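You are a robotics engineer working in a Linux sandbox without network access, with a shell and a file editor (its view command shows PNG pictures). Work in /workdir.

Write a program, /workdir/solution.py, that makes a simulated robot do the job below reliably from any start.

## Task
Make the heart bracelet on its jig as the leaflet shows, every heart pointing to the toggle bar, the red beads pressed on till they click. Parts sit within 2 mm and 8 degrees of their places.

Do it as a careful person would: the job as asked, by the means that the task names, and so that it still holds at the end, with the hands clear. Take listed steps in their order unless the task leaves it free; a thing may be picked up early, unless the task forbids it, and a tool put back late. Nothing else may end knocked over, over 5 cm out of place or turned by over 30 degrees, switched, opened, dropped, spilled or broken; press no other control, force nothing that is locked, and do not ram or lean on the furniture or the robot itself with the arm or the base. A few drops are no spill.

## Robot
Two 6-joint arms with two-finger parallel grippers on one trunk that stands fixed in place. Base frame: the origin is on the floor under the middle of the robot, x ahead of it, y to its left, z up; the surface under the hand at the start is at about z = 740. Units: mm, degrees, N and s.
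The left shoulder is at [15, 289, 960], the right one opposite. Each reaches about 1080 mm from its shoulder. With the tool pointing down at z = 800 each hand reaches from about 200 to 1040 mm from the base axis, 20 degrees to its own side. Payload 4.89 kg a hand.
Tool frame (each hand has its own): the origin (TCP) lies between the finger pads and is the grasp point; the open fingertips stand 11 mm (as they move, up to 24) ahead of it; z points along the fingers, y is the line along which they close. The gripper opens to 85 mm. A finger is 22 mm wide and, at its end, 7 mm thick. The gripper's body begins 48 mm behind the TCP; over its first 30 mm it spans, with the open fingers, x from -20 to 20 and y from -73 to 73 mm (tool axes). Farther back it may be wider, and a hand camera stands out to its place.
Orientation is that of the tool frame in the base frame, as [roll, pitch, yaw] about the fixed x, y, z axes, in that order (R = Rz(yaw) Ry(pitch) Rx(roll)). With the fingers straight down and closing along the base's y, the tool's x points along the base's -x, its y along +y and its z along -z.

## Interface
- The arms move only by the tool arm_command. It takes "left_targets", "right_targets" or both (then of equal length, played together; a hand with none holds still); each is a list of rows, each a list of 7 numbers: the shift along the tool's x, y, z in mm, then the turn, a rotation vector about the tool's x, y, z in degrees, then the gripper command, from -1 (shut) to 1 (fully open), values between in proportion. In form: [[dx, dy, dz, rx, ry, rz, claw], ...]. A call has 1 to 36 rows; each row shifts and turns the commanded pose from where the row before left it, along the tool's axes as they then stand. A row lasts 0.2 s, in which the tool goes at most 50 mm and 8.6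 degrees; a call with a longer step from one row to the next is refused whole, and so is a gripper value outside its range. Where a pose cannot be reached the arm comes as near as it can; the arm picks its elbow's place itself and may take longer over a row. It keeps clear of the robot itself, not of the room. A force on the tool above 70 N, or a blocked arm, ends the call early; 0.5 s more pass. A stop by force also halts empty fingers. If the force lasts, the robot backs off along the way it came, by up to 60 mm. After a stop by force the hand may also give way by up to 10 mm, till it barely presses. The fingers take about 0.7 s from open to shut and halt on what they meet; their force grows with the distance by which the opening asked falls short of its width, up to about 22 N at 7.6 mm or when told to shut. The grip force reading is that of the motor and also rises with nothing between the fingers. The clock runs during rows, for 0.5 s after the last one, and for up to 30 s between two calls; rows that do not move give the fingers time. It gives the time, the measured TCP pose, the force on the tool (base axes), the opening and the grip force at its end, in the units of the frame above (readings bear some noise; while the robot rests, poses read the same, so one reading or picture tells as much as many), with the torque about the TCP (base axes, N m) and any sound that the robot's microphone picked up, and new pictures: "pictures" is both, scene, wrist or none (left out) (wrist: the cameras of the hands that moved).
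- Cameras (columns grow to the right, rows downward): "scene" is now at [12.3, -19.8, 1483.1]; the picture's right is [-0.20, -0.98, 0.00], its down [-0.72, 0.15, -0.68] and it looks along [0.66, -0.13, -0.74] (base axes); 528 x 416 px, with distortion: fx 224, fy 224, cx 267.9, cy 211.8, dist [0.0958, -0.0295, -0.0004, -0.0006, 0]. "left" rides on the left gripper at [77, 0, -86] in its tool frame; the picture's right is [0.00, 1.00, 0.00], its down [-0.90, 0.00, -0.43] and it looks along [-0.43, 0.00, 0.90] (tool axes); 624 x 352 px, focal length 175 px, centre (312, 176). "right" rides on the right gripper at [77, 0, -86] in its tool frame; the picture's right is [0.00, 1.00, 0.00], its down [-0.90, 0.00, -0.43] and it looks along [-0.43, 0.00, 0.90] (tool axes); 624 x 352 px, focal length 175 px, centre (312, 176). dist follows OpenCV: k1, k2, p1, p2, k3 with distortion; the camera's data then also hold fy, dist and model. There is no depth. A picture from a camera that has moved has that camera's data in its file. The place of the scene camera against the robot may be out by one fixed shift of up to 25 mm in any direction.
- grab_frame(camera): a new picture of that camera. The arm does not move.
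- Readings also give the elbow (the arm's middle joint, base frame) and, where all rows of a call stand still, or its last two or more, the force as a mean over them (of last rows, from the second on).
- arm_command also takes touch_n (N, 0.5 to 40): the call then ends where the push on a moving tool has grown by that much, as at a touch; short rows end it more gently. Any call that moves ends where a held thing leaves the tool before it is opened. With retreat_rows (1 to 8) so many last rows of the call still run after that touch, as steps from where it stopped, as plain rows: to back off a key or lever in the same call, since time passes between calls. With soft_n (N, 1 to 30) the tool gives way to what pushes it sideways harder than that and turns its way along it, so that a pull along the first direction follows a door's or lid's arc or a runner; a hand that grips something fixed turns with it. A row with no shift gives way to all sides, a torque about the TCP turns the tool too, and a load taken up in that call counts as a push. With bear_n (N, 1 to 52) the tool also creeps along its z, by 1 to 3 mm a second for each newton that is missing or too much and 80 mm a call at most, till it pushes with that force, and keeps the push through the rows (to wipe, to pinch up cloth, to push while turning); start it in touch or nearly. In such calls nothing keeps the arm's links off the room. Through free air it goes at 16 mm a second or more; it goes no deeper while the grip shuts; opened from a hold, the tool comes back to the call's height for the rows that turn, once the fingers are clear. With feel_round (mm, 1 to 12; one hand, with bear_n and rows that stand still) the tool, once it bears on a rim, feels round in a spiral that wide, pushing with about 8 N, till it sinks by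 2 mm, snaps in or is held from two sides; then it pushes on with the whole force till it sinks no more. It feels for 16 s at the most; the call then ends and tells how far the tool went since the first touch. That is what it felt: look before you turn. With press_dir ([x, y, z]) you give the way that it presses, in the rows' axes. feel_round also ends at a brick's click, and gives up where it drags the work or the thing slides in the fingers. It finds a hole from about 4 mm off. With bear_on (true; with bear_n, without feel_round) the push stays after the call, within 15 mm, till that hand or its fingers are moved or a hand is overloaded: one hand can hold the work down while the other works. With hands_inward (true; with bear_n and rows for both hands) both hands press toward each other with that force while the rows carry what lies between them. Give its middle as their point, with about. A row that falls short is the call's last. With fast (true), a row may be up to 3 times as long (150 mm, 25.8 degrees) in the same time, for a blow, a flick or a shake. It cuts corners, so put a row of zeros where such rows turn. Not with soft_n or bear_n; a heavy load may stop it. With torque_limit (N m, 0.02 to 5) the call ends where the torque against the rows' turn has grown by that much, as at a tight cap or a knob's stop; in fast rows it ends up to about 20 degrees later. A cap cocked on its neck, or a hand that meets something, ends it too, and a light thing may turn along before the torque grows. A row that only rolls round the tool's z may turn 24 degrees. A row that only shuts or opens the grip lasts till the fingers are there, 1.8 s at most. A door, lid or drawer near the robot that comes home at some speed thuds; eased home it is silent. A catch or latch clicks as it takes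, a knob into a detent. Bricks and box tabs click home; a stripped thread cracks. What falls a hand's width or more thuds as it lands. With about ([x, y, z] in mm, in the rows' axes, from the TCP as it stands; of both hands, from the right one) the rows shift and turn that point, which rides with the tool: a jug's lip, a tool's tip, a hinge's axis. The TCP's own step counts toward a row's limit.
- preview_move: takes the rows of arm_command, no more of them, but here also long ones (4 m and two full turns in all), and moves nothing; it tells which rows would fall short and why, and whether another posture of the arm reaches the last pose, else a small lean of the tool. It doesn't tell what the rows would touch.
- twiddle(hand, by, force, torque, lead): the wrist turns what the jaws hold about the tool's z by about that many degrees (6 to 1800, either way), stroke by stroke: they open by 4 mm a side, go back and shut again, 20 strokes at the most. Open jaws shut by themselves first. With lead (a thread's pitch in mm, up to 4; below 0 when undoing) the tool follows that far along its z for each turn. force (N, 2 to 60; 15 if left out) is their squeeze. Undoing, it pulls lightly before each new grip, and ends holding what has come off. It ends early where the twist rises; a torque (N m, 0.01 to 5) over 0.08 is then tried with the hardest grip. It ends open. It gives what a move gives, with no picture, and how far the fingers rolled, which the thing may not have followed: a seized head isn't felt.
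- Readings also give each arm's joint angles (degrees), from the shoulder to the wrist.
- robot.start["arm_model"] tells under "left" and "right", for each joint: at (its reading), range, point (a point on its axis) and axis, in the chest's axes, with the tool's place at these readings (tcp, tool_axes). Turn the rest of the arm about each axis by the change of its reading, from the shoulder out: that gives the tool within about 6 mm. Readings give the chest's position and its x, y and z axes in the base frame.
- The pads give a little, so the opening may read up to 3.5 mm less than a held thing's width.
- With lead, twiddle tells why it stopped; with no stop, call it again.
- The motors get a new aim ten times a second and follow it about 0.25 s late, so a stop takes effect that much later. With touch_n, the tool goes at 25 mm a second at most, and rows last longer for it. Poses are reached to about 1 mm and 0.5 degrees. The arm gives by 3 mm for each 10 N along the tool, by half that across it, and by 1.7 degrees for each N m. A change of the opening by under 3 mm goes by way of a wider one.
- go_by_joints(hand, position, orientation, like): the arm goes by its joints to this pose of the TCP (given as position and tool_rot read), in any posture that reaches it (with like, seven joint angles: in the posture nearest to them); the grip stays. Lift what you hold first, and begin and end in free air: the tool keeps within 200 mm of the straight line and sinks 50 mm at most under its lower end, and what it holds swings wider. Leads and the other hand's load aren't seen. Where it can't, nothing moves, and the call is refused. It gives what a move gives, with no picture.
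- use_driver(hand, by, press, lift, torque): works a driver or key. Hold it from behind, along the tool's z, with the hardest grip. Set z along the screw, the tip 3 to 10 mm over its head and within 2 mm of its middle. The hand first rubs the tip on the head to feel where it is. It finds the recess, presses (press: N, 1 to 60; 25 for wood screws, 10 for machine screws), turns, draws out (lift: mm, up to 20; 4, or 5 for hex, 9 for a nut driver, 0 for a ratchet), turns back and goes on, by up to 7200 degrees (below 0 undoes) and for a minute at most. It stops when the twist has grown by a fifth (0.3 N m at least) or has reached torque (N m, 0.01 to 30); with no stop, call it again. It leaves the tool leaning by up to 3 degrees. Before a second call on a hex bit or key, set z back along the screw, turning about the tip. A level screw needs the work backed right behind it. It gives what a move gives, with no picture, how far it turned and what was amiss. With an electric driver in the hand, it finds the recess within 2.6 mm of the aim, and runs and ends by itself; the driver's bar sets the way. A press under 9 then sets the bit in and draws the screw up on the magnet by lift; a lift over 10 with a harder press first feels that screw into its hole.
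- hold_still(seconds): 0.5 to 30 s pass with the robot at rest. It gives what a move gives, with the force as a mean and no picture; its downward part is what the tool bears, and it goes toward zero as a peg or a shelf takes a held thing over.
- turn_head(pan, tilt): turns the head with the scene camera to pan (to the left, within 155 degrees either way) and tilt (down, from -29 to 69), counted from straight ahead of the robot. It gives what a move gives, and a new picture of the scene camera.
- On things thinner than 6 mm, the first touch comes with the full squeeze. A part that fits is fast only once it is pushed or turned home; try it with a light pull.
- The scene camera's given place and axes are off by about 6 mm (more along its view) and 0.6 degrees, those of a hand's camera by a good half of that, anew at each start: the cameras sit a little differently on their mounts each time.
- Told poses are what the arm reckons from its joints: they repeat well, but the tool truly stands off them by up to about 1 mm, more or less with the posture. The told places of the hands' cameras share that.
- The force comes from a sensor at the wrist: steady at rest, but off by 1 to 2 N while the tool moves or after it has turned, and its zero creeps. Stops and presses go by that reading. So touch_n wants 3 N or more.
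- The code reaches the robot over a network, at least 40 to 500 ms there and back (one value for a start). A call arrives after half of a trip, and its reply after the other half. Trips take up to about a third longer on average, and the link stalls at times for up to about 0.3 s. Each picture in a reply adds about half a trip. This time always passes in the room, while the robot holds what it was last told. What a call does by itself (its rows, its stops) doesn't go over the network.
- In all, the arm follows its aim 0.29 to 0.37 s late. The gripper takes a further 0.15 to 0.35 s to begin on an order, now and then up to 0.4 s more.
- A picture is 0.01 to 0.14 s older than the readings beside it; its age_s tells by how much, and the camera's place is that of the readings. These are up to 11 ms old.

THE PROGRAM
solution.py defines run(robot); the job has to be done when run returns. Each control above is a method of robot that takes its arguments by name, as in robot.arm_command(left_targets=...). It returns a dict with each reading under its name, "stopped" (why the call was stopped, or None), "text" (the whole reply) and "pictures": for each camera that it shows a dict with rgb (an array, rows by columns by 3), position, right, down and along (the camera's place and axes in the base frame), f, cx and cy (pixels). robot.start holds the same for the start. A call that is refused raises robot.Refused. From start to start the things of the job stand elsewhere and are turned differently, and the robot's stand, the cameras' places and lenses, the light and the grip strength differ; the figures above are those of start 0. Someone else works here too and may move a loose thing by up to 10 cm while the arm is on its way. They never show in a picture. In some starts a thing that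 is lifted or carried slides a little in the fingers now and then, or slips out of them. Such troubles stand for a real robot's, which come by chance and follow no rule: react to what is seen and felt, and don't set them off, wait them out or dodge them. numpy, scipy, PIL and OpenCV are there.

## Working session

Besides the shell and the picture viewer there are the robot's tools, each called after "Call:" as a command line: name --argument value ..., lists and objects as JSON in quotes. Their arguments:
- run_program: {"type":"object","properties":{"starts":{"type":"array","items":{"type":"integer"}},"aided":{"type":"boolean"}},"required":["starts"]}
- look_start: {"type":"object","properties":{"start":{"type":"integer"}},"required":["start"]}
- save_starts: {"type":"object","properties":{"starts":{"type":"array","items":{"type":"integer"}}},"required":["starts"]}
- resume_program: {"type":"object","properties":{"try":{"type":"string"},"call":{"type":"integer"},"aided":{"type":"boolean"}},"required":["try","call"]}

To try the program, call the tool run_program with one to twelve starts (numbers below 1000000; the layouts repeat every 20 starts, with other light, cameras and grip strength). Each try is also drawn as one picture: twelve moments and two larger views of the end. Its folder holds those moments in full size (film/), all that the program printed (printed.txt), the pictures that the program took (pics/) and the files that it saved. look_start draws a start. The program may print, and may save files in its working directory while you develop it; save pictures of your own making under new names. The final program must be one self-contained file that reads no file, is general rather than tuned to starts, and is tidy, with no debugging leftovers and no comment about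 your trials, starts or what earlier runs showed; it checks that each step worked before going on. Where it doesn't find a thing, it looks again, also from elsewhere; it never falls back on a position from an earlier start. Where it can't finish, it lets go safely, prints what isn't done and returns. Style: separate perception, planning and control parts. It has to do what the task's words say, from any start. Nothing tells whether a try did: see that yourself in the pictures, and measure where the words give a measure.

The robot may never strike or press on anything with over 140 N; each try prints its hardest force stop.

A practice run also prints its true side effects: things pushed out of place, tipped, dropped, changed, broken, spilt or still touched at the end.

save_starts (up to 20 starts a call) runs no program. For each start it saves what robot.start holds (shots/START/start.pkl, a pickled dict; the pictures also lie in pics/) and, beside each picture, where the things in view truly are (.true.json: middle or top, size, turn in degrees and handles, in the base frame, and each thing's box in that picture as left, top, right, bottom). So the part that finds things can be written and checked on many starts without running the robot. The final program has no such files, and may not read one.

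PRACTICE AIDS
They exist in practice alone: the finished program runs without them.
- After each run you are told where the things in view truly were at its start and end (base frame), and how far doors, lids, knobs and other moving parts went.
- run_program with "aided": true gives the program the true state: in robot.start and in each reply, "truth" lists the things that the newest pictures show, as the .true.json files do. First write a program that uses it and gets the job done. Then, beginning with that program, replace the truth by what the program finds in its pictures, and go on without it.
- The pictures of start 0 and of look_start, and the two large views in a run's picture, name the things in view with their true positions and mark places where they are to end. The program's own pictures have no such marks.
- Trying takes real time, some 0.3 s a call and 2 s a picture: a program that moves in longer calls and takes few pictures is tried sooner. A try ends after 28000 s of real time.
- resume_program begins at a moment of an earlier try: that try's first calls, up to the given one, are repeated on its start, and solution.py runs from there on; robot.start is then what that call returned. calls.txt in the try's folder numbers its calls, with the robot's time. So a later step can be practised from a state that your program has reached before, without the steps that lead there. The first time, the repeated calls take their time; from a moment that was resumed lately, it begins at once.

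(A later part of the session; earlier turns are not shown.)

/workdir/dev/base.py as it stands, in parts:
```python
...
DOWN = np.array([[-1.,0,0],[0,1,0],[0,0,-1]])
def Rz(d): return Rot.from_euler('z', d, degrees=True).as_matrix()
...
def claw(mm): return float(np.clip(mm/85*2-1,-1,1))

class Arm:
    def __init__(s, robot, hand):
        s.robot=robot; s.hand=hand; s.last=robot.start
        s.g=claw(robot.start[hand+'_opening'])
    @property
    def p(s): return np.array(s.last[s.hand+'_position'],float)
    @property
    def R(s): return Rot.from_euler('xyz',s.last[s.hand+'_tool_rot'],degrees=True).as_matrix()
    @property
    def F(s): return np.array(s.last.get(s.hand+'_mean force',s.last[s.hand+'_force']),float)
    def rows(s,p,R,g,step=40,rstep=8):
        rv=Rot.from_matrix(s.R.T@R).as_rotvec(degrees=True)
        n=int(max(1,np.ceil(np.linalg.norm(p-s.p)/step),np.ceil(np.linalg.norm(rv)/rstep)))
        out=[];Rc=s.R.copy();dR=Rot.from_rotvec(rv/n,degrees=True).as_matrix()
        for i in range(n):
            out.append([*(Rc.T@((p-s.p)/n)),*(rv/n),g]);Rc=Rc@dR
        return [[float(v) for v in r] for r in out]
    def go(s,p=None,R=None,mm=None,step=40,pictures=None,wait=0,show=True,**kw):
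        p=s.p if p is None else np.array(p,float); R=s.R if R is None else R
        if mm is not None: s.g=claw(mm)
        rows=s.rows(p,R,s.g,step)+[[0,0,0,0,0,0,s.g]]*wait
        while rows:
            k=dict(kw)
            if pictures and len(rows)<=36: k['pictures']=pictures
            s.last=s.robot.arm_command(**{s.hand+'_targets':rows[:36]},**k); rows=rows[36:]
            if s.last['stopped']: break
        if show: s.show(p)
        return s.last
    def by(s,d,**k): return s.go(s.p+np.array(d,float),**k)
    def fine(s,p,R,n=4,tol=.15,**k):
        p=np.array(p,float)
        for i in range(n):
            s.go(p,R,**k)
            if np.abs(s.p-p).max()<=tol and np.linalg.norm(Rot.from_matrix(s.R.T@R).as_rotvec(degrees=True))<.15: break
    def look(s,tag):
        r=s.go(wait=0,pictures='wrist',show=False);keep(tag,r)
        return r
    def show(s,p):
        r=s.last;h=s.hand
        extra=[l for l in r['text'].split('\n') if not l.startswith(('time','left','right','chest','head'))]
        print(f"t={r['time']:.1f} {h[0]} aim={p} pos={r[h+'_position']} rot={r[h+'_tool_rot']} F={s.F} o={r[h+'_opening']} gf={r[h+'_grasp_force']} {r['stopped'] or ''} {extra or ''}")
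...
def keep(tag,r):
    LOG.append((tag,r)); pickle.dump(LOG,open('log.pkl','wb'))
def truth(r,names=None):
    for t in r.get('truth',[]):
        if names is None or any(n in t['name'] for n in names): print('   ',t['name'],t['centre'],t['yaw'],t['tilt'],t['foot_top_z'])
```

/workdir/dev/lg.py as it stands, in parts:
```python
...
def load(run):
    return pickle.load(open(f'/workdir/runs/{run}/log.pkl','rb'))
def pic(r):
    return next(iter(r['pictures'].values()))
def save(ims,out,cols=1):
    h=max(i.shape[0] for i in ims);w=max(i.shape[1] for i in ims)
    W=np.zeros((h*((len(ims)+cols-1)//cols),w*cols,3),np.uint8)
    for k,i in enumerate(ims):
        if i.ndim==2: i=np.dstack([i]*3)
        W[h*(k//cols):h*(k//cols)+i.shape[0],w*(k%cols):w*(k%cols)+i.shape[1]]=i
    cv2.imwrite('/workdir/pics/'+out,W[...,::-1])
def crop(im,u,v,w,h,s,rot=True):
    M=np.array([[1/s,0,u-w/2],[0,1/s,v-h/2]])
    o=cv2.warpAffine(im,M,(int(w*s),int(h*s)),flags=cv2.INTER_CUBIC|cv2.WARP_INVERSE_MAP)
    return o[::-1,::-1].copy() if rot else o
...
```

Call:
run_program --starts '[1]' --aided true

```text
start 1: the program ran to its end; ended at 55 s after 45 calls; force stops 0; side effects: none; picture: runs/008_start1/film.png
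truly, at the start (base frame, mm): gold heart link middle [665.0, 355.0, 762.0], turned -180.0 degrees; copper heart link middle [665.0, 295.0, 762.0], turned -180.0 degrees; silver heart link middle [665.0, 235.0, 762.0], turned -180.0 degrees; copper heart link middle [585.0, 325.0, 762.0], turned -180.0 degrees; gold heart link middle [585.0, 265.0, 762.0], turned -180.0 degrees; toggle bar middle [587.0, 205.0, 762.0], turned -180.0 degrees; toggle ring middle [585.0, 385.0, 762.0], turned 180.0 degrees; cap bead middle [665.0, -198.0, 766.0], turned -90.0 degrees; cap bead middle [665.0, -234.0, 766.0], turned -90.0 degrees; cap bead middle [665.0, -270.0, 766.0], turned -90.0 degrees; bracelet jig middle [640.0, 70.0, 765.0], turned -90.0 degrees; work board middle [650.0, 70.0, 750.0], turned -90.0 degrees; leaflet middle [920.0, 70.0, 873.0], turned -90.0 degrees
truly, at the end (base frame, mm): link stud middle [585.0, -90.0, 765.0], turned -90.0 degrees; link stud middle [585.0, -198.0, 765.0], turned -90.0 degrees; link stud middle [585.0, -234.0, 765.0], turned -90.0 degrees; link stud middle [585.0, -270.0, 765.0], turned -90.0 degrees; gold heart link middle [665.0, 355.0, 762.0], turned -180.0 degrees; copper heart link middle [665.0, 295.0, 762.0], turned -180.0 degrees; silver heart link middle [665.0, 235.0, 762.0], turned -180.0 degrees; copper heart link middle [585.0, 325.0, 762.0], turned -180.0 degrees; gold heart link middle [585.0, 265.0, 762.0], turned -180.0 degrees; toggle bar middle [587.0, 205.0, 762.0], turned -180.0 degrees; toggle ring middle [585.0, 385.0, 762.0], turned 180.0 degrees; cap bead middle [665.0, -90.0, 766.0], turned -90.0 degrees; cap bead middle [665.0, -126.0, 766.0], turned -90.0 degrees; cap bead middle [665.0, -162.0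, 766.0], turned -90.0 degrees; cap bead middle [665.0, -198.0, 766.0], turned -90.0 degrees; cap bead middle [665.0, -234.0, 766.0], turned -90.0 degrees
. ] moved [-0.3  0.5 -0.2] err [-0.2  0.3 -0.3] [0. 0. 0.] t 25.3 
fast 1 [-0.4 -0.2  0.   0.   0.   0. ] moved [0. 0. 0.] err [-0.6  0.5 -0.3] [0. 0. 0.] t 26.5 
fast 1 [-0.4 -0.2  0.   0.   0.   0. ] moved [ 0.3 -0.9  0.1] err [-0.7 -0.2 -0.2] [0. 0. 0.] t 27.7 
torque 1 [0.2 0.1 0.  0.  0.  0. ] moved [0.  0.1 0. ] err [-0.5 -0.2 -0.2] [0. 0. 0.] t 28.8 
torque 1 [0.2 0.1 0.  0.  0.  0. ] moved [0. 0. 0.] err [-0.3 -0.3 -0.2] [0. 0. 0.] t 30.0 
torque 1 [0.2 0.1 0.  0.  0.  0. ] moved [-0.1  1.  -0.1] err [-0.2  0.6 -0.3] [0. 0. 0.] t 31.2 
torque 1 [0.2 0.1 0.  0.  0.  0. ] moved [0. 0. 0.] err [ 0.   0.5 -0.3] [0. 0. 0.] t 32.4 
torque 1 [0.2 0.1 0.  0.  0.  0. ] moved [0. 0. 0.] err [ 0.2  0.4 -0.3] [0. 0. 0.] t 33.6 
torque 1 [-0.4 -0.2  0.   0.   0.   0. ] moved [0. 0. 0.] err [-0.2  0.6 -0.3] [0. 0. 0.] t 34.8 
torque 1 [-0.4 -0.2  0.   0.   0.   0. ] moved [0. 0. 0.] err [-0.6  0.8 -0.3] [0. 0. 0.] t 35.9 
about 1 [0.2 0.1 0.  0.  0.  0. ] moved [0. 0. 0.] err [-0.4  0.7 -0.3] [0. 0. 0.] t 37.1 
about 1 [0.2 0.1 0.  0.  0.  0. ] moved [0. 0. 0.] err [-0.2  0.6 -0.3] [0. 0. 0.] t 38.3 
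about 1 [0.2 0.1 0.  0.  0.  0. ] moved [0. 0. 0.] err [ 0.   0.5 -0.3] [0. 0. 0.] t 39.5 
about 1 [0.2 0.1 0.  0.  0.  0. ] moved [0. 0. 0.] err [ 0.2  0.4 -0.3] [0. 0. 0.] t 40.6 
about 1 [0.2 0.1 0.  0.  0.  0. ] moved [-1.2  0.   0.2] err [-0.8  0.3 -0.1] [0. 0. 0.] t 41.8 
about 1 [-0.4 -0.2  0.   0.   0.   0. ] moved [ 1.3 -0.1 -0.3] err [ 0.1  0.4 -0.4] [0. 0. 0.] t 43.0 
about 1 [-0.4 -0.2  0.   0.   0.   0. ] moved [0. 0. 0.] err [-0.3  0.6 -0.4] [0. 0. 0.] t 44.1 
turn 2 [ 0  0  0  0  0 20] moved [-0.2 -0.5  0.1] err [-0.5  0.1 -0.3] [ 0.   0.  -0.1] t 45.5 
plain40 1 [0.3 0.  0.  0.  0.  0. ] moved [0.  0.1 0. ] err [-0.27  0.01 -0.3 ] [ 0. -0. -0.] t 46.7 
plain40 1 [0.3 0.  0.  0.  0.  0. ] moved [0. 0. 0.] err [-0.04 -0.19 -0.3 ] [ 0. -0. -0.] t 47.9 
plain40 1 [0.3 0.  0.  0.  0.  0. ] moved [0.  1.  0.1] err [ 0.19  0.62 -0.2 ] [ 0. -0. -0.] t 49.1 
plain40 1 [0.3 0.  0.  0.  0.  0. ] moved [-0.9 -0.1  0. ] err [-0.48  0.33 -0.2 ] [ 0. -0. -0.] t 50.3 
plain40 1 [0.3 0.  0.  0.  0.  0. ] moved [ 0.   0.  -0.1] err [-0.25  0.14 -0.3 ] [ 0. -0. -0.] t 51.5 
plain40 1 [0.3 0.  0.  0.  0.  0. ] moved [0.  0.  0.1] err [-0.02 -0.06 -0.2 ] [ 0. -0. -0.] t 52.7 
plain40 1 [0.3 0.  0.  0.  0.  0. ] moved [0. 0. 0.] err [ 0.21 -0.25 -0.2 ] [ 0. -0. -0.] t 53.8 
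plain40 1 [0.3 0.  0.  0.  0.  0. ] moved [0. 0. 0.] err [ 0.44 -0.44 -0.2 ] [ 0. -0. -0.] t 55.0
```

```bash
cd /workdir; head -24 runs/008_start1/printed.txt
```

```text
long 10 [-10  20  25   0   0   0] moved [  99.9  200.4 -250. ] err [-0.1  0.4 -0. ] [-0.1  0.1  0. ] t 2.8 
soft 1 [0.2 0.1 0.  0.  0.  0. ] moved [-0.2 -0.2 -0.2] err [-0.1  0.1 -0.2] [0. 0. 0.] t 4.0 
soft 1 [0.2 0.1 0.  0.  0.  0. ] moved [ 0.   0.  -0.1] err [ 0.1 -0.  -0.3] [0. 0. 0.] t 5.2 
soft 1 [0.2 0.1 0.  0.  0.  0. ] moved [0. 0. 0.] err [ 0.3 -0.1 -0.3] [0. 0. 0.] t 6.4 
soft 1 [0.2 0.1 0.  0.  0.  0. ] moved [-1.   0.2  0.4] err [-0.5 -0.   0.1] [0. 0. 0.] t 7.5 
soft 1 [0.2 0.1 0.  0.  0.  0. ] moved [ 0.   0.  -0.1] err [-0.3 -0.1 -0. ] [0. 0. 0.] t 8.7 
soft 1 [-0.4 -0.2  0.   0.   0.   0. ] moved [0. 0. 0.] err [-0.7  0.1 -0. ] [0. 0. 0.] t 9.9 
soft 1 [-0.4 -0.2  0.   0.   0.   0. ] moved [ 1.1 -0.3 -0.3] err [ 0.  -0.  -0.3] [0. 0. 0.] t 11.0 
touch 1 [0.2 0.1 0.  0.  0.  0. ] moved [0. 0. 0.] err [ 0.2 -0.1 -0.3] [0. 0. 0.] t 12.4 
touch 1 [0.2 0.1 0.  0.  0.  0. ] moved [0. 0. 0.] err [ 0.4 -0.2 -0.3] [0. 0. 0.] t 13.5 
touch 1 [0.2 0.1 0.  0.  0.  0. ] moved [-1.4  0.2  0.3] err [-0.8 -0.1 -0. ] [0. 0. 0.] t 14.7 
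touch 1 [0.2 0.1 0.  0.  0.  0. ] moved [ 0.   0.  -0.1] err [-0.6 -0.2 -0.1] [0. 0. 0.] t 15.9 
touch 1 [0.2 0.1 0.  0.  0.  0. ] moved [0.  0.5 0.1] err [-0.4  0.2 -0. ] [0. 0. 0.] t 17.1 
touch 1 [-0.4 -0.2  0.   0.   0.   0. ] moved [ 0.2  0.5 -0.3] err [-0.6  0.9 -0.3] [0. 0. 0.] t 18.3 
touch 1 [-0.4 -0.2  0.   0.   0.   0. ] moved [ 1.2 -1.2  0. ] err [ 0.2 -0.1 -0.3] [0. 0. 0.] t 19.4 
fast 1 [0.2 0.1 0.  0.  0.  0. ] moved [0. 0. 0.] err [ 0.4 -0.2 -0.3] [0. 0. 0.] t 20.6 
fast 1 [0.2 0.1 0.  0.  0.  0. ] moved [-1.1  0.1  0.1] err [-0.5 -0.2 -0.2] [0. 0. 0.] t 21.8 
fast 1 [0.2 0.1 0.  0.  0.  0. ] moved [0. 0. 0.] err [-0.3 -0.3 -0.2] [0. 0. 0.] t 23.0 
fast 1 [0.2 0.1 0.  0.  0.  0. ] moved [0.  0.3 0.1] err [-0.1 -0.1 -0.1] [0. 0. 0.] t 24.1 
fast 1 [0.2 0.1 0.  0.  0.  0. ] moved [-0.3  0.5 -0.2] err [-0.2  0.3 -0.3] [0. 0. 0.] t 25.3 
fast 1 [-0.4 -0.2  0.   0.   0.   0. ] moved [0. 0. 0.] err [-0.6  0.5 -0.3] [0. 0. 0.] t 26.5 
fast 1 [-0.4 -0.2  0.   0.   0.   0. ] moved [ 0.3 -0.9  0.1] err [-0.7 -0.2 -0.2] [0. 0. 0.] t 27.7 
torque 1 [0.2 0.1 0.  0.  0.  0. ] moved [0.  0.1 0. ] err [-0.5 -0.2 -0.2] [0. 0. 0.] t 28.8 
torque 1 [0.2 0.1 0.  0.  0.  0. ] moved [0. 0. 0.] err [-0.3 -0.3 -0.2] [0. 0. 0.] t 30.0 
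```

```bash
cd /workdir && python3 - <<'EOF'
s=open('dev/base.py').read()
a=s.index('class Arm:');b=s.index('LOG=[]')
s=s[:a]+'''class Arm:
    def __init__(s, robot, hand):
        s.robot=robot; s.hand=hand; s.last=robot.start
        s.g=claw(robot.start[hand+'_opening']); s.cp=s.p; s.cR=s.R; s.rng=np.random.default_rng(0)
    @property
    def p(s): return np.array(s.last[s.hand+'_position'],float)
    @property
    def R(s): return Rot.from_euler('xyz',s.last[s.hand+'_tool_rot'],degrees=True).as_matrix()
    @property
    def F(s): return np.array(s.last.get(s.hand+'_mean force',s.last[s.hand+'_force']),float)
    def rows(s,p,R,g,step=40,rstep=8):
        rv=Rot.from_matrix(s.cR.T@R).as_rotvec(degrees=True)
        n=int(max(1,np.ceil(np.linalg.norm(p-s.cp)/step),np.ceil(np.linalg.norm(rv)/rstep)))
        out=[];Rc=s.cR.copy();dR=Rot.from_rotvec(rv/n,degrees=True).as_matrix()
        for i in range(n):
            out.append([*(Rc.T@((p-s.cp)/n)),*(rv/n),g]);Rc=Rc@dR
        s.cp=p.copy();s.cR=R.copy()
        return [[float(v) for v in r] for r in out]
    def go(s,p=None,R=None,mm=None,step=40,pictures=None,wait=0,show=True,via=(),**kw):
        p=s.cp if p is None else np.array(p,float); R=s.cR if R is None else R
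        if mm is not None: s.g=claw(mm)
        p0=s.cp;rows=[]
        for v in via: rows+=s.rows(np.array(v,float),s.cR,s.g,step)
        rows+=s.rows(p,R,s.g,step)+[[0,0,0,0,0,0,s.g]]*wait
        while rows:
            k=dict(kw)
            if pictures and len(rows)<=36: k['pictures']=pictures
            s.last=s.robot.arm_command(**{s.hand+'_targets':rows[:36]},**k); rows=rows[36:]
            if s.last['stopped']:
                d=(p-p0)/(np.linalg.norm(p-p0)+1e-9);s.cp=p0+d*((s.p-p0)@d)
                break
        if show: s.show(p)
        return s.last
    def by(s,d,**k): return s.go(s.cp+np.array(d,float),**k)
    def fine(s,p,R=None,n=10,tol=.2,amp=3,**k):
        p=np.array(p,float)
        s.go(p,R,show=False,**k);log=[s.p-p]
        for i in range(n):
            e=(p-s.p)*[1,1,0];off=np.abs(e)>tol
            if not off.any(): break
            q=np.where(off,p,np.r_[s.p[:2],p[2]])
            s.go(q,via=[q-off*np.sign(e)*s.rng.uniform(amp-1,amp+1)],show=False);log.append(s.p-p)
        print('   fine',amp,len(log),' '.join(f'({e[0]:.1f} {e[1]:.1f})' for e in log))
    def look(s,tag):
        r=s.go(wait=0,pictures='wrist',show=False);keep(tag,r)
        return r
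    def show(s,p):
        r=s.last;h=s.hand
        extra=[l[:60] for l in r['text'].split('\\n') if not l.startswith(('time','left','right','chest','head'))]
        print(f"t={r['time']:.1f} {h[0]} aim={p} pos={r[h+'_position']} rot={r[h+'_tool_rot']} F={s.F} o={r[h+'_opening']} gf={r[h+'_grasp_force']} {extra or ''}")
'''+s[b:]
s=s.replace("def truth(r,names=None):","def truth(r,names=None,zmin=775):").replace("if names is None or any(n in t['name'] for n in names):","if t['centre'][2]>zmin and t['size'][0]<50 and (names is None or any(n in t['name'] for n in names)):")
open('dev/base.py','w').write(s)
EOF
cat > dev/e6.py <<'EOF'
def run(robot):
    J0=np.array([640.,70,0])
    L=Arm(robot,'left');R=Arm(robot,'right')
    L.go(J0+[-100,380,1000])
    J=J0+[.27,.02,0]
    R.go(J+[-50,-160,850],DOWN,mm=12)
    for k in range(6):
        print('stud',k)
        S=J+[-55+5,-160-36*k,0];P=J+[5,80-32*k,0]
        R.go(S+[0,0,822],show=False)
        R.fine(S+[0,0,788],amp=2+k%3*.5)
        R.go(mm=0,wait=3);p0=R.p;d=p0-S
        R.go(P+[d[0],0,822],via=[S+[0,0,822]],show=False)
        R.fine(P+[d[0],0,811],amp=2+k)
        if k in(0,3): R.look(f'stud{k}_hover')
        R.by([0,0,-8],step=1,touch_n=3)
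        R.go(mm=12,wait=3,show=False)
        R.by([0,0,20],show=False)
    R.by([40,80,0]);truth(R.look('studs'))
    R.go(J+[-50,-350,900])
    J=J0+[.19,.66,0]
    L.go(J+[-50,200,850],DOWN,mm=40)
    for name,src,gx,dst,yaw,z,w in [('gold1',[25,285],6.5,64,90,0,29),('silver',[25,165],6.5,0,90,0,29),('gold2',[-55,195],6.5,-64,90,0,29),
                                  ('cop1',[25,225],6.5,32,90,2.2,29),('cop2',[-55,255],6.5,-32,90,2.2,29),
                                  ('ring',[-55,315],-4.1,80+9,-90,2.2,18),('bar',[-53,135],-10.3,-80-6.9,90,2.2,24)]:
        print(name)
        S=J+[src[0]+gx,src[1],0];P=J+[0,dst,0]+Rz(yaw)@[gx,0,0]
        L.go(S+[0,0,822],DOWN,mm=w+9,show=False)
        L.fine(S+[0,0,783])
        L.look(name+'_down')
        L.go(mm=0,wait=3);d=L.p-S
        L.by([0,0,42],show=False)
        truth(L.look(name+'_lift'),[name[:3]],800)
        P=P+Rz(yaw)@[d[0],0,0]
        L.go(P+[0,0,825],Rz(yaw)@DOWN,show=False)
        L.fine(P+[0,0,816])
        L.look(name+'_hover')
        L.by([0,0,-18],step=1.5,touch_n=3)
        truth(L.look(name+'_placed'),[name[:3]])
        L.go(mm=w+8,wait=3,show=False)
        L.by([0,0,24],show=False)
    L.go(J+[50,0,825],DOWN);truth(L.look('links'))
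    L.go(J+[-100,380,950])
    J=J0+[.27,.02,0]
    R.go(J+[25,-160,850],DOWN,mm=22)
    for k in range(6):
        print('bead',k)
        S=J+[25+3,-160-36*k,0];P=J+[3,80-32*k,0]
        R.go(S+[0,0,826],show=False)
        R.fine(S+[0,0,787.5])
        if k==0: R.look(f'bead{k}_down')
        R.go(mm=0,wait=3);p0=R.p;d=p0-S
        R.go(P+[d[0],0,826],via=[S+[0,0,826]],show=False)
        R.fine(P+[d[0],0,819])
        if k in(0,3): R.look(f'bead{k}_hover')
        R.by([0,0,-13],step=1,touch_n=3)
        for i in range(6):
            R.by([0,0,-1.5],wait=2)
            if 'click' in R.last['text']: break
        truth(R.look(f'bead{k}_pressed'),['bead'])
        R.go(R.p,show=False)
        R.go(mm=22,wait=3,show=False)
        R.by([0,0,20],show=False)
    R.by([40,80,0]);truth(R.look('done'))
    R.go(J+[-50,-350,900])
EOF
cat dev/base.py dev/e6.py > solution.py
```

```text
(no output)
```

Call:
run_program --starts '[1]' --aided true

```text
start 1: the program ran to its end; ended at 842 s after 529 calls; force stops 0; side effects: none; picture: runs/009_start1/film.png
truly, at the start (base frame, mm): gold heart link middle [665.0, 355.0, 762.0], turned -180.0 degrees; copper heart link middle [665.0, 295.0, 762.0], turned -180.0 degrees; silver heart link middle [665.0, 235.0, 762.0], turned -180.0 degrees; copper heart link middle [585.0, 325.0, 762.0], turned -180.0 degrees; gold heart link middle [585.0, 265.0, 762.0], turned -180.0 degrees; toggle bar middle [587.0, 205.0, 762.0], turned -180.0 degrees; toggle ring middle [585.0, 385.0, 762.0], turned 180.0 degrees; cap bead middle [665.0, -198.0, 766.0], turned -90.0 degrees; cap bead middle [665.0, -234.0, 766.0], turned -90.0 degrees; cap bead middle [665.0, -270.0, 766.0], turned -90.0 degrees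; bracelet jig middle [640.0, 70.0, 765.0], turned -90.0 degrees; work board middle [650.0, 70.0, 750.0], turned -90.0 degrees; leaflet middle [920.0, 70.0, 873.0], turned -90.0 degrees
truly, at the end (base frame, mm): link stud middle [640.0, 151.0, 783.0], turned -101.0 degrees; link stud middle [638.0, 114.0, 784.0], turned -67.0 degrees; link stud middle [640.0, 86.0, 783.0], turned -99.0 degrees; link stud middle [640.0, 54.0, 783.0], turned -89.0 degrees; link stud middle [640.0, 22.0, 783.0], turned -98.0 degrees; link stud middle [640.0, -10.0, 783.0], turned -91.0 degrees; gold heart link middle [640.0, 135.0, 784.0], turned -93.0 degrees; copper heart link middle [641.0, 101.0, 786.0], turned -94.0 degrees; silver heart link middle [640.0, 70.0, 780.0], turned -90.0 degrees; copper heart link middle [640.0, 38.0, 782.0], turned -90.0 degrees; gold heart link middle [640.0, 7.0, 780.0], turned -90.0 degrees; toggle bar middle [641.0, -17.0, 782.0], turned -89.0 degrees; toggle ring middle [639.0, 160.0, 783.0], turned 98.0 degrees; cap bead middle [612.0, 173.0, 768.0], turned 177.0 degrees; cap bead middle [575.0, 112.0, 755.0], turned -85.0 degrees; cap bead middle [608.0, 87.0, 769.0], turned -120.0 degrees
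9 r aim=[640.8   22.02 806.  ] pos=[640.0, 23.7, 813.7] rot=[179.9, 0.2, 179.9] F=[-0.54  0.07 16.19] o=11.5 gf=31.9 
bead 5
   fine 3 11 (-2.2 1.4) (-2.8 1.3) (-2.9 1.7) (-2.8 1.5) (-2.6 1.9) (-2.4 1.5) (-2.5 1.5) (-2.6 1.5) (-2.5 1.4) (-2.6 2.0) (-2.8 1.9)
t=800.7 r aim=[ 668.27 -269.98  787.5 ] pos=[665.5, -268.1, 786.5] rot=[180.0, -0.1, 179.9] F=[-0.08 -0.03  0.11] o=11.5 gf=31.4 
   fine 3 11 (-2.8 1.1) (-2.4 0.8) (-2.5 1.3) (-2.4 1.2) (-2.7 1.2) (-2.6 1.2) (-2.5 1.2) (-2.3 1.0) (-2.7 1.5) (-3.0 1.6) (-2.7 1.3)
t=820.6 r aim=[640.5   -9.98 806.  ] pos=[638.2, -8.6, 814.4] rot=[-179.9, -0.1, 179.9] F=[ 0.1 -0.1  1.4] o=11.5 gf=31.8 ['stopped in row 7 (right hand): the force on the tool changed']
t=822.2 r aim=[640.5   -9.98 812.9 ] pos=[638.4, -8.5, 814.0] rot=[180.0, 0.0, 179.9] F=[-0.22 -0.09  3.61] o=11.5 gf=31.6 
t=823.8 r aim=[640.5   -9.98 811.4 ] pos=[638.8, -8.1, 813.8] rot=[180.0, 0.0, 179.9] F=[-0.49 -0.34  6.12] o=11.5 gf=31.8 
t=825.4 r aim=[640.5   -9.98 809.9 ] pos=[638.4, -8.0, 813.7] rot=[180.0, 0.1, 179.9] F=[-0.09 -0.46  8.32] o=11.5 gf=31.9 
t=827.0 r aim=[640.5   -9.98 808.4 ] pos=[638.6, -8.0, 813.5] rot=[180.0, 0.2, 179.9] F=[-0.55 -0.29 11.78] o=11.5 gf=31.8 
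t=828.6 r aim=[640.5   -9.98 806.9 ] pos=[638.6, -8.4, 813.4] rot=[180.0, 0.2, 179.9] F=[-0.51  0.17 14.09] o=11.5 gf=31.9 
t=830.1 r aim=[640.5   -9.98 805.4 ] pos=[638.7, -8.1, 813.5] rot=[180.0, 0.2, 179.9] F=[-0.86 -0.91 16.25] o=11.5 gf=31.8 
t=837.6 r aim=[678.2  71.7 832.6] pos=[675.0, 73.0, 832.2] rot=[-179.8, -0.1, 179.9] F=[ 0.   0.1 -0.1] o=22.3 gf=0.1 
    link stud [640.0, 151.0, 783.0] -101.0 0 [777.0, 790.0]
    link stud [638.0, 114.0, 784.0] -67.0 54 [775.0, 793.0]
    link stud [640.0, 86.0, 783.0] -99.0 0 [777.0, 790.0]
    link stud [640.0, 54.0, 783.0] -89.0 0 [777.0, 790.0]
    link stud [640.0, 22.0, 783.0] -98.0 0 [777.0, 790.0]
    link stud [640.0, -10.0, 783.0] -91.0 0 [777.0, 790.0]
    gold heart link [640.0, 135.0, 784.0] -93.0 10 [778.0, 789.0]
    copper heart link [641.0, 101.0, 786.0] -94.0 20 [778.0, 795.0]
    silver heart link [640.0, 70.0, 780.0] -90.0 0 [779.0, 781.0]
    copper heart link [640.0, 38.0, 782.0] -90.0 0 [781.0, 783.0]
    gold heart link [640.0, 7.0, 780.0] -90.0 0 [779.0, 781.0]
    toggle bar [641.0, -17.0, 782.0] -89.0 0 [781.0, 783.0]
    toggle ring [639.0, 160.0, 783.0] 98.0 3 [781.0, 785.0]
t=841.9 r aim=[ 590.27 -279.98  900.  ] pos=[587.4, -279.2, 899.5] rot=[179.9, 0.1, 179.9] F=[ 0.   0.3 -0.2] o=22.3 gf=0.1
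```

```bash
cd /workdir; cut -c1-150 runs/009_start1/printed.txt | head -110
```

```text
t=2.2 l aim=[ 540.  450. 1000.] pos=[539.5, 450.3, 999.9] rot=[-179.8, 0.1, -180.0] F=[ 0.  -0.3  0.5] o=85.1 gf=0.0 
t=4.9 r aim=[590.27 -89.98 850.  ] pos=[590.2, -89.7, 849.8] rot=[179.9, 0.0, 179.9] F=[-0.3 -0.5  0. ] o=12.4 gf=0.1 
stud 0
   fine 2.0 4 (-0.2 0.5) (-0.3 0.3) (0.0 0.4) (0.0 0.1)
t=13.8 r aim=[590.3  -89.98 788.  ] pos=[590.3, -89.9, 787.7] rot=[-180.0, -0.1, 179.9] F=[-0.49  0.26  0.04] o=4.0 gf=27.9 
   fine 2 3 (0.3 0.7) (0.4 0.8) (0.0 0.2)
t=23.9 r aim=[645.3  150.02 803.  ] pos=[645.6, 149.9, 807.1] rot=[-180.0, -0.1, 179.9] F=[ 0.   0.  -0.1] o=4.0 gf=27.8 ['stopped in row 7 (right han
stud 1
   fine 2.5 2 (0.2 0.6) (-0.2 0.1)
t=34.5 r aim=[ 590.27 -125.98  788.  ] pos=[590.2, -125.9, 788.2] rot=[-180.0, -0.1, 179.9] F=[0.03 0.05 0.08] o=4.0 gf=27.5 
   fine 3 11 (-0.4 0.9) (-0.2 0.7) (-0.5 1.0) (-0.2 0.8) (-0.3 0.9) (-0.7 1.3) (-0.3 1.0) (-0.4 0.9) (-0.3 0.9) (-0.5 1.1) (-0.3 0.8)
t=56.1 r aim=[645.2  118.02 803.  ] pos=[644.9, 119.1, 808.4] rot=[-180.0, -0.1, 179.9] F=[ 0.2 -0.3  0.8] o=4.0 gf=27.9 ['stopped in row 6 (right han
stud 2
   fine 3.0 11 (-0.3 0.8) (-1.2 0.4) (-0.9 1.4) (-0.7 0.9) (-0.5 0.5) (-0.6 0.8) (-0.5 0.7) (-0.3 0.6) (-0.5 0.7) (-0.4 0.6) (-0.5 0.8)
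t=79.8 r aim=[ 590.27 -161.98  788.  ] pos=[590.0, -161.7, 788.0] rot=[-179.9, 0.0, -180.0] F=[-0.08 -1.37  0.03] o=4.0 gf=27.4 
   fine 4 11 (-1.1 0.6) (-1.1 0.7) (-1.1 0.9) (-0.7 0.5) (-0.6 0.5) (-1.4 0.3) (-1.0 0.6) (-1.0 0.6) (-0.8 0.7) (-0.9 0.8) (-0.7 0.5)
t=99.6 r aim=[645.    86.02 803.  ] pos=[644.6, 86.2, 807.4] rot=[-180.0, -0.1, 179.9] F=[ 0.3 -0.7  0.4] o=4.0 gf=28.5 ['stopped in row 7 (right hand
stud 3
   fine 2.0 11 (-0.5 0.5) (-0.4 0.3) (-0.3 0.1) (-0.4 0.2) (-0.3 1.0) (-0.2 0.8) (-0.2 0.9) (-0.3 0.7) (-0.3 0.6) (-0.3 0.5) (-0.2 0.9)
t=122.7 r aim=[ 590.27 -197.98  788.  ] pos=[590.1, -197.6, 788.0] rot=[-179.9, -0.1, -180.0] F=[-0.02 -1.63  0.06] o=4.0 gf=27.7 
   fine 5 11 (-0.1 0.8) (-0.3 0.5) (-0.8 1.1) (-0.3 0.6) (-0.9 0.8) (-0.4 0.4) (-0.4 0.6) (-0.8 0.9) (-0.8 0.5) (-0.7 0.6) (-0.4 0.8)
t=145.4 r aim=[645.1   54.02 803.  ] pos=[644.8, 55.0, 807.6] rot=[-180.0, -0.1, 179.9] F=[0.  0.  0.8] o=4.0 gf=27.8 ['stopped in row 6 (right hand):
stud 4
   fine 2.5 11 (-1.2 0.9) (-1.3 0.6) (-1.5 0.7) (-1.3 0.5) (-1.1 0.8) (-1.0 0.8) (-0.8 0.6) (-0.8 0.6) (-0.8 0.5) (-1.0 0.6) (-1.1 0.6)
t=168.7 r aim=[ 590.27 -233.98  788.  ] pos=[589.3, -233.6, 788.6] rot=[-179.9, -0.1, -180.0] F=[-0.26 -0.84 -0.4 ] o=4.0 gf=28.0 
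   fine 6 11 (-0.7 0.9) (-0.8 0.8) (-0.6 0.6) (-1.1 1.0) (-0.9 0.8) (-1.2 1.1) (-0.7 0.6) (-1.1 1.3) (-1.1 1.3) (-1.1 0.9) (-0.9 0.8)
t=188.1 r aim=[644.3   22.02 803.  ] pos=[643.5, 22.8, 808.4] rot=[-180.0, -0.1, 179.9] F=[0.3 0.  0.7] o=4.0 gf=27.5 ['stopped in row 6 (right hand):
stud 5
   fine 3.0 11 (-1.5 0.8) (-1.4 0.7) (-1.8 0.8) (-1.7 1.2) (-1.7 1.1) (-1.4 1.1) (-1.5 0.7) (-1.3 0.7) (-1.6 1.0) (-1.6 1.0) (-1.5 1.1)
t=211.7 r aim=[ 590.27 -269.98  788.  ] pos=[588.8, -269.6, 787.6] rot=[-179.8, -0.1, 179.9] F=[ 0.08 -2.02  0.34] o=4.0 gf=27.3 
   fine 7 11 (-1.6 0.4) (-1.9 0.8) (-2.4 0.4) (-1.9 0.9) (-2.0 0.8) (-2.4 0.3) (-1.6 0.7) (-1.6 0.8) (-1.7 0.3) (-1.5 0.6) (-1.6 0.9)
t=231.4 r aim=[643.8   -9.98 803.  ] pos=[641.9, -9.1, 807.3] rot=[180.0, -0.1, 179.9] F=[ 0.1 -0.2  0.5] o=4.0 gf=27.8 ['stopped in row 6 (right hand
t=236.3 r aim=[683.8   70.02 827.3 ] pos=[682.0, 70.8, 827.2] rot=[-179.8, -0.2, 179.9] F=[-0.2 -0.1  0. ] o=12.1 gf=0.1 
    link stud [640.0, 150.0, 783.0] -90.0 0 [777.0, 790.0]
    link stud [640.0, 118.0, 784.0] -90.0 16 [776.0, 792.0]
    link stud [640.0, 86.0, 783.0] -94.0 0 [777.0, 790.0]
    link stud [640.0, 54.0, 784.0] -90.0 17 [776.0, 792.0]
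    link stud [640.0, 22.0, 783.0] -96.0 0 [777.0, 790.0]
    link stud [640.0, -10.0, 784.0] -93.0 22 [776.0, 793.0]
t=240.6 r aim=[ 590.27 -279.98  900.  ] pos=[587.4, -279.6, 900.5] rot=[179.9, 0.0, 179.9] F=[0.1 0.  0. ] o=12.1 gf=0.1 
t=242.8 l aim=[590.19 270.66 850.  ] pos=[590.1, 270.6, 850.2] rot=[-179.9, 0.0, -179.9] F=[-0.4  0.4  0.4] o=39.6 gf=0.1 
gold1
   fine 3 2 (0.5 0.0) (0.1 0.1)
t=251.9 l aim=[671.69 355.7  783.  ] pos=[671.8, 355.8, 783.6] rot=[-179.8, 0.1, -179.9] F=[ 0.17 -0.09  0.11] o=28.8 gf=32.2 
    gold heart link [665.0, 356.0, 803.0] -180.0 0 [802.0, 805.0]
   fine 3 3 (0.8 -0.1) (0.3 0.0) (-0.1 -0.1)
t=266.0 l aim=[640.19 141.3  798.  ] pos=[640.1, 140.8, 805.9] rot=[180.0, -0.1, -90.0] F=[-0.2 -0.1  1.7] o=28.8 gf=31.9 ['stopped in row 9 (left han
    gold heart link [640.0, 134.0, 786.0] -90.0 17 [779.0, 793.0]
silver
   fine 3 2 (0.0 -0.3) (-0.1 -0.2)
t=280.1 l aim=[671.7  235.66 783.  ] pos=[671.6, 235.5, 783.1] rot=[-179.9, 0.0, -180.0] F=[-3.88  1.74 -1.05] o=28.8 gf=32.1 
    silver heart link [665.0, 235.0, 804.0] -180.0 1 [803.0, 805.0]
   fine 3 4 (0.1 -0.6) (0.0 -0.6) (0.0 -0.4) (0.0 -0.2)
t=295.6 l aim=[640.2   77.07 798.  ] pos=[639.9, 76.8, 805.4] rot=[180.0, -0.2, -90.2] F=[0.2 0.  1.6] o=28.8 gf=31.8 ['stopped in row 9 (left hand): 
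    silver heart link [640.0, 70.0, 786.0] -90.0 17 [779.0, 793.0]
gold2
   fine 3 8 (0.3 -0.5) (-0.1 -0.4) (-0.1 -0.3) (-0.1 -0.5) (-0.1 -0.6) (-0.1 -0.4) (-0.2 -0.9) (-0.2 -0.1)
t=318.2 l aim=[591.5  265.66 783.  ] pos=[591.5, 265.6, 783.3] rot=[-179.9, 0.2, -179.9] F=[-3.82  1.5  -1.13] o=28.8 gf=31.7 
    gold heart link [585.0, 266.0, 804.0] -180.0 0 [803.0, 805.0]
   fine 3 11 (0.3 -0.2) (0.6 -0.2) (0.5 -0.3) (0.3 -0.7) (0.4 -0.2) (0.5 -0.2) (0.5 -0.2) (0.4 -0.3) (0.6 -0.7) (0.7 -0.3) (0.9 -0.6)
t=343.5 l aim=[640.19  12.97 798.  ] pos=[640.2, 13.1, 804.1] rot=[179.8, 0.0, -90.2] F=[-0.1  0.   0.1] o=28.8 gf=32.2 ['stopped in row 11 (left hand
    gold heart link [640.0, 134.0, 786.0] -90.0 17 [779.0, 793.0]
    gold heart link [640.0, 6.0, 784.0] -90.0 10 [779.0, 789.0]
cop1
   fine 3 9 (0.2 -0.3) (0.2 -0.5) (0.3 -0.3) (-0.2 -0.7) (-0.1 -0.3) (0.0 -0.4) (0.1 -0.7) (0.1 -0.3) (0.1 -0.1)
t=367.1 l aim=[671.8  295.66 783.  ] pos=[671.8, 295.7, 782.7] rot=[-179.8, -0.1, -180.0] F=[-3.89  2.02 -1.14] o=28.8 gf=32.3 
    copper heart link [665.0, 296.0, 804.0] -180.0 0 [803.0, 805.0]
   fine 3 6 (0.5 0.2) (0.4 0.0) (0.6 -0.1) (0.4 -0.2) (0.5 -0.3) (0.1 -0.1)
t=384.4 l aim=[640.19 109.27 798.  ] pos=[640.3, 108.7, 813.7] rot=[179.9, -0.1, -90.0] F=[-0.2 -0.4  1.1] o=28.8 gf=31.6 ['stopped in row 5 (left han
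    copper heart link [641.0, 102.0, 793.0] -90.0 0 [792.0, 794.0]
cop2
   fine 3 9 (0.3 -0.5) (0.3 -0.6) (0.0 -0.4) (0.0 -0.3) (0.0 -0.7) (0.0 -0.6) (0.0 -0.5) (0.0 -0.4) (0.0 -0.2)
t=408.4 l aim=[591.7  325.66 783.  ] pos=[591.7, 325.6, 783.2] rot=[179.8, 0.2, 180.0] F=[-3.95  1.68 -1.23] o=28.8 gf=31.9 
    copper heart link [585.0, 326.0, 804.0] -180.0 0 [803.0, 805.0]
   fine 3 11 (0.8 -0.4) (0.6 0.0) (0.9 0.1) (0.2 0.2) (0.2 0.1) (0.3 0.4) (0.3 0.0) (0.2 0.0) (0.5 0.2) (0.4 0.0) (0.3 -0.1)
t=432.5 l aim=[640.19  45.2  798.  ] pos=[640.8, 44.6, 814.0] rot=[180.0, -0.1, -89.9] F=[-0.2 -0.8  1.2] o=28.8 gf=32.1 ['stopped in row 4 (left hand
    copper heart link [641.0, 101.0, 790.0] -91.0 15 [783.0, 797.0]
    copper heart link [641.0, 38.0, 793.0] -90.0 0 [792.0, 794.0]
ring
   fine 3 1 (-0.2 0.1)
t=445.2 l aim=[581.09 385.66 783.  ] pos=[580.7, 385.8, 783.3] rot=[-180.0, 0.2, -179.8] F=[-4.26  1.64 -1.16] o=18.0 gf=32.0 
    toggle ring [586.0, 386.0, 804.0] 180.0 1 [802.0, 805.0]
   fine 3 1 (0.1 -0.1)
t=456.8 l aim=[640.19 164.15 798.  ] pos=[640.8, 163.8, 805.2] rot=[-179.9, 0.2, 90.0] F=[-0.4  0.1  0.1] o=18.0 gf=31.8 ['stopped in row 10 (left han
    toggle ring [641.0, 159.0, 784.0] 89.0 4 [782.0, 786.0]
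bar
   fine 3 1 (0.1 0.1)
t=469.4 l aim=[576.89 205.66 783.  ] pos=[576.8, 205.8, 783.5] rot=[180.0, 0.2, 179.8] F=[ 4.02 -1.87  1.22] o=23.9 gf=31.9 
    toggle bar [587.0, 206.0, 804.0] 179.0 1 [802.0, 805.0]
   fine 3 6 (0.3 0.3) (0.7 0.2) (0.2 0.0) (0.3 0.1) (0.3 0.1) (0.1 0.0)
t=488.0 l aim=[640.19 -26.5  798.  ] pos=[640.8, -26.5, 803.6] rot=[179.9, 0.1, -90.3] F=[-0.3  0.1  0.8] o=23.9 gf=32.0 ['stopped in row 11 (left han
    toggle bar [641.0, -17.0, 782.0] -91.0 1 [781.0, 784.0]
t=496.1 l aim=[690.19  70.66 825.  ] pos=[690.9, 71.0, 825.5] rot=[-179.8, 0.2, 179.9] F=[-3.8  1.2 -1.1] o=32.0 gf=0.1 
    link stud [640.0, 150.0, 783.0] -91.0 0 [777.0, 790.0]
    link stud [640.0, 118.0, 784.0] -90.0 19 [776.0, 792.0]
    link stud [640.0, 86.0, 783.0] -98.0 0 [777.0, 790.0]
    link stud [640.0, 55.0, 785.0] -90.0 14 [777.0, 792.0]
    link stud [640.0, 22.0, 783.0] -97.0 0 [777.0, 790.0]
    link stud [640.0, -10.0, 783.0] -90.0 0 [777.0, 790.0]
    gold heart link [641.0, 134.0, 786.0] -89.0 18 [778.0, 794.0]
    copper heart link [641.0, 101.0, 789.0] -92.0 17 [781.0, 798.0]
    silver heart link [640.0, 70.0, 785.0] -90.0 13 [778.0, 791.0]
    copper heart link [641.0, 37.0, 787.0] -92.0 17 [779.0, 796.0]
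    gold heart link [641.0, 6.0, 780.0] -90.0 0 [779.0, 781.0]
    toggle bar [641.0, -17.0, 782.0] -90.0 0 [781.0, 783.0]
    toggle ring [641.0, 159.0, 783.0] 89.0 5 [781.0, 786.0]
t=500.6 l aim=[540.19 450.66 950.  ] pos=[540.3, 449.7, 949.8] rot=[-179.9, 0.1, 179.9] F=[-4.   1.5 -1.5] o=32.0 gf=0.1 
t=502.8 r aim=[665.27 -89.98 850.  ] pos=[662.5, -88.8, 850.6] rot=[-179.8, -0.2, -180.0] F=[ 0.7 -0.6 -0.5] o=22.0 gf=0.0 
bead 0
   fine 3 11 (-2.7 1.3) (-2.6 0.9) (-2.6 1.3) (-2.6 1.2) (-2.4 1.2) (-2.3 1.1) (-2.5 1.1) (-2.5 1.5) (-2.6 1.0) (-2.5 1.4) (-3.2 1.0)
```

```bash
cd /workdir; ls -l --time-style=full-iso runs/009_start1 | cut -c24-; cut -c1-140 runs/009_start1/printed.txt | sed -n 110,150p; python3 -c "
import sys;sys.path.insert(0,'dev')
from lg import *
D=dict(load('009_start1'))
ims=[]
for t in ['gold1_down','gold1_lift','silver_hover','gold2_hover','gold2_placed','cop2_hover','ring_hover','bar_hover','bead0_down','bead0_hover','bead3_hover','stud3_hover']:
    im=crop(pic(D[t])['rgb'],312,200,130,100,3.6);cv2.putText(im,t,(0,12),0,0.5,(255,255,0));ims.append(im)
save(ims,'a.png',3)
"
```

```text
t    12522 1970-01-01 00:00:00.000000000 +0000 calls.txt
t     4096 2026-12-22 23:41:06.906897768 +0000 film
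t  1278941 1970-01-01 00:00:00.000000000 +0000 film.png
t 27873087 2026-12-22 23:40:43.534896782 +0000 log.pkl
t     4096 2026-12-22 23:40:43.507578336 +0000 pics
t    18899 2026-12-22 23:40:45.604407526 +0000 printed.txt
t     6070 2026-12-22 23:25:02.077319803 +0000 solution.py
   fine 3 11 (-2.7 1.3) (-2.6 0.9) (-2.6 1.3) (-2.6 1.2) (-2.4 1.2) (-2.3 1.1) (-2.5 1.1) (-2.5 1.5) (-2.6 1.0) (-2.5 1.4) (-3.2 1.0)
t=522.5 r aim=[668.27 -89.98 787.5 ] pos=[666.1, -89.0, 788.3] rot=[-180.0, -0.1, 179.9] F=[ 0.09 -0.26 -0.25] o=11.5 gf=32.1 
   fine 3 11 (-2.9 1.1) (-2.6 1.0) (-2.2 1.0) (-2.6 1.3) (-2.5 0.9) (-2.4 1.4) (-2.2 1.3) (-2.4 1.5) (-2.2 0.8) (-2.6 1.2) (-2.5 1.1)
t=543.6 r aim=[641.1  150.02 806.  ] pos=[638.5, 151.1, 816.4] rot=[-180.0, -0.1, 180.0] F=[ 0.2 -0.1  1.2] o=11.5 gf=31.4 ['stopped in row 
t=545.2 r aim=[641.1  150.02 814.9 ] pos=[638.6, 151.2, 816.0] rot=[-180.0, 0.0, 180.0] F=[-0.14 -0.16  3.25] o=11.5 gf=32.3 
t=546.7 r aim=[641.1  150.02 813.4 ] pos=[638.9, 151.3, 815.6] rot=[-180.0, 0.0, 179.9] F=[-0.29 -0.34  5.69] o=11.5 gf=32.2 
t=548.3 r aim=[641.1  150.02 811.9 ] pos=[639.2, 151.5, 815.5] rot=[-180.0, 0.0, 179.9] F=[-0.77 -0.7   7.72] o=11.5 gf=32.0 
t=549.9 r aim=[641.1  150.02 810.4 ] pos=[638.8, 151.7, 815.3] rot=[-180.0, 0.1, 179.9] F=[-0.51 -0.93  9.57] o=11.5 gf=31.7 
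t=551.5 r aim=[641.1  150.02 808.9 ] pos=[639.0, 151.7, 815.2] rot=[-180.0, 0.2, 179.9] F=[-0.79 -1.05 12.9 ] o=11.5 gf=31.1 
t=553.0 r aim=[641.1  150.02 807.4 ] pos=[639.9, 151.6, 815.1] rot=[179.9, 0.2, -180.0] F=[-1.44 -0.57 14.91] o=11.5 gf=31.8 
    cap bead [638.0, 152.0, 793.0] -90.0 1 [788.0, 798.0]
bead 1
   fine 3 11 (-2.4 1.0) (-3.0 0.6) (-2.8 0.5) (-2.8 1.2) (-2.6 0.9) (-2.7 0.8) (-2.5 0.7) (-1.9 0.6) (-2.4 1.0) (-2.4 0.9) (-2.1 0.9)
t=578.6 r aim=[ 668.27 -125.98  787.5 ] pos=[666.2, -125.1, 787.0] rot=[-179.9, 0.0, 179.9] F=[-0.01  0.01 -0.49] o=11.5 gf=31.4 
   fine 3 11 (-2.0 0.7) (-2.6 1.0) (-2.3 1.8) (-2.3 1.4) (-2.1 1.1) (-2.2 0.9) (-2.2 1.0) (-2.4 1.2) (-2.4 0.7) (-2.3 1.4) (-2.1 1.2)
t=598.3 r aim=[641.2  118.02 806.  ] pos=[639.3, 119.2, 815.1] rot=[-179.9, 0.0, 179.9] F=[ 0.3 -0.1  1.1] o=11.5 gf=31.7 ['stopped in row 7
t=599.9 r aim=[641.2  118.02 813.6 ] pos=[639.5, 119.3, 814.8] rot=[-179.9, 0.0, 179.9] F=[-0.07 -0.31  3.31] o=11.5 gf=32.2 
t=601.5 r aim=[641.2  118.02 812.1 ] pos=[639.0, 119.7, 814.4] rot=[-179.9, 0.1, 179.9] F=[ 0.74 -0.35  5.52] o=11.5 gf=31.7 
t=603.1 r aim=[641.2  118.02 810.6 ] pos=[639.4, 120.0, 814.0] rot=[-179.9, 0.1, 179.9] F=[-0.39 -0.48  7.52] o=11.5 gf=31.8 
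t=604.6 r aim=[641.2  118.02 809.1 ] pos=[639.5, 119.8, 814.0] rot=[-179.9, 0.1, 179.9] F=[0.18 0.14 9.73] o=11.5 gf=31.5 
t=606.2 r aim=[641.2  118.02 807.6 ] pos=[639.4, 119.3, 813.8] rot=[180.0, 0.2, 179.9] F=[ 0.41  0.43 11.56] o=11.5 gf=31.8 
t=607.8 r aim=[641.2  118.02 806.1 ] pos=[639.5, 119.7, 813.5] rot=[-180.0, 0.3, 179.9] F=[ 0.07 -0.82 14.85] o=11.5 gf=31.8 
    cap bead [638.0, 120.0, 793.0] -90.0 4 [787.0, 798.0]
bead 2
   fine 3 11 (-2.7 1.3) (-3.2 1.5) (-2.7 1.0) (-3.4 1.6) (-3.3 1.3) (-2.9 1.7) (-2.7 1.5) (-2.6 1.2) (-2.7 1.3) (-2.8 1.3) (-3.1 1.7)
t=633.5 r aim=[ 668.27 -161.98  787.5 ] pos=[665.2, -160.4, 788.0] rot=[-179.9, 0.0, 179.9] F=[ 0.17 -0.17 -0.36] o=11.5 gf=31.8 
   fine 3 11 (-2.8 1.1) (-2.5 0.9) (-2.2 1.4) (-2.0 1.1) (-2.3 0.9) (-2.2 1.0) (-2.2 0.9) (-2.3 1.1) (-2.4 1.2) (-2.3 0.9) (-2.9 1.5)
t=653.3 r aim=[640.2   86.02 806.  ] pos=[637.5, 87.6, 816.1] rot=[-179.9, 0.0, 179.9] F=[ 0.2 -0.2  1.7] o=11.5 gf=31.2 ['stopped in row 7 
t=654.9 r aim=[640.2   86.02 814.6 ] pos=[637.7, 87.7, 815.7] rot=[-179.9, 0.1, 179.9] F=[ 0.23 -0.49  3.74] o=11.5 gf=31.0 
t=656.5 r aim=[640.2   86.02 813.1 ] pos=[638.0, 87.9, 815.2] rot=[-179.9, 0.1, 179.9] F=[-0.03 -0.57  6.11] o=11.5 gf=32.0 
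t=658.1 r aim=[640.2   86.02 811.6 ] pos=[638.5, 87.4, 815.0] rot=[180.0, 0.2, 179.9] F=[-0.31 -0.01  8.33] o=11.5 gf=31.3 
t=659.7 r aim=[640.2   86.02 810.1 ] pos=[638.2, 87.7, 814.9] rot=[180.0, 0.3, 179.9] F=[-0.02 -0.51 10.11] o=11.5 gf=31.7 
t=661.2 r aim=[640.2   86.02 808.6 ] pos=[638.4, 87.9, 814.8] rot=[180.0, 0.3, 179.9] F=[-0.54 -0.82 13.55] o=11.5 gf=31.3 
t=662.8 r aim=[640.2   86.02 807.1 ] pos=[638.6, 87.7, 814.7] rot=[179.9, 0.4, 179.9] F=[-0.38 -0.25 15.38] o=11.5 gf=32.0 
    cap bead [639.0, 88.0, 793.0] -90.0 1 [788.0, 798.0]
bead 3
   fine 3 11 (-2.7 1.1) (-2.4 0.9) (-2.4 0.8) (-2.3 1.0) (-2.6 0.8) (-2.8 1.1) (-2.6 0.9) (-2.6 1.4) (-2.4 1.3) (-3.1 1.1) (-2.4 1.0)
t=688.9 r aim=[ 668.27 -197.98  787.5 ] pos=[665.9, -197.0, 786.6] rot=[-179.9, 0.1, 179.9] F=[ 0.16 -0.26  0.07] o=11.5 gf=32.0 
   fine 3 11 (-2.2 1.5) (-2.2 1.4) (-2.4 1.5) (-2.1 1.2) (-2.2 1.2) (-2.2 1.2) (-2.5 1.5) (-2.3 1.2) (-2.5 1.2) (-2.5 1.3) (-2.6 1.4)
t=710.3 r aim=[640.9   54.02 806.  ] pos=[638.9, 55.3, 814.7] rot=[-179.9, 0.1, 179.9] F=[ 0.  -0.2  1.5] o=11.5 gf=32.8 ['stopped in row 7 
t=711.9 r aim=[640.9   54.02 813.2 ] pos=[639.1, 55.5, 814.3] rot=[-179.9, 0.2, 179.9] F=[ 0.12 -0.53  3.37] o=11.5 gf=32.2 
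```

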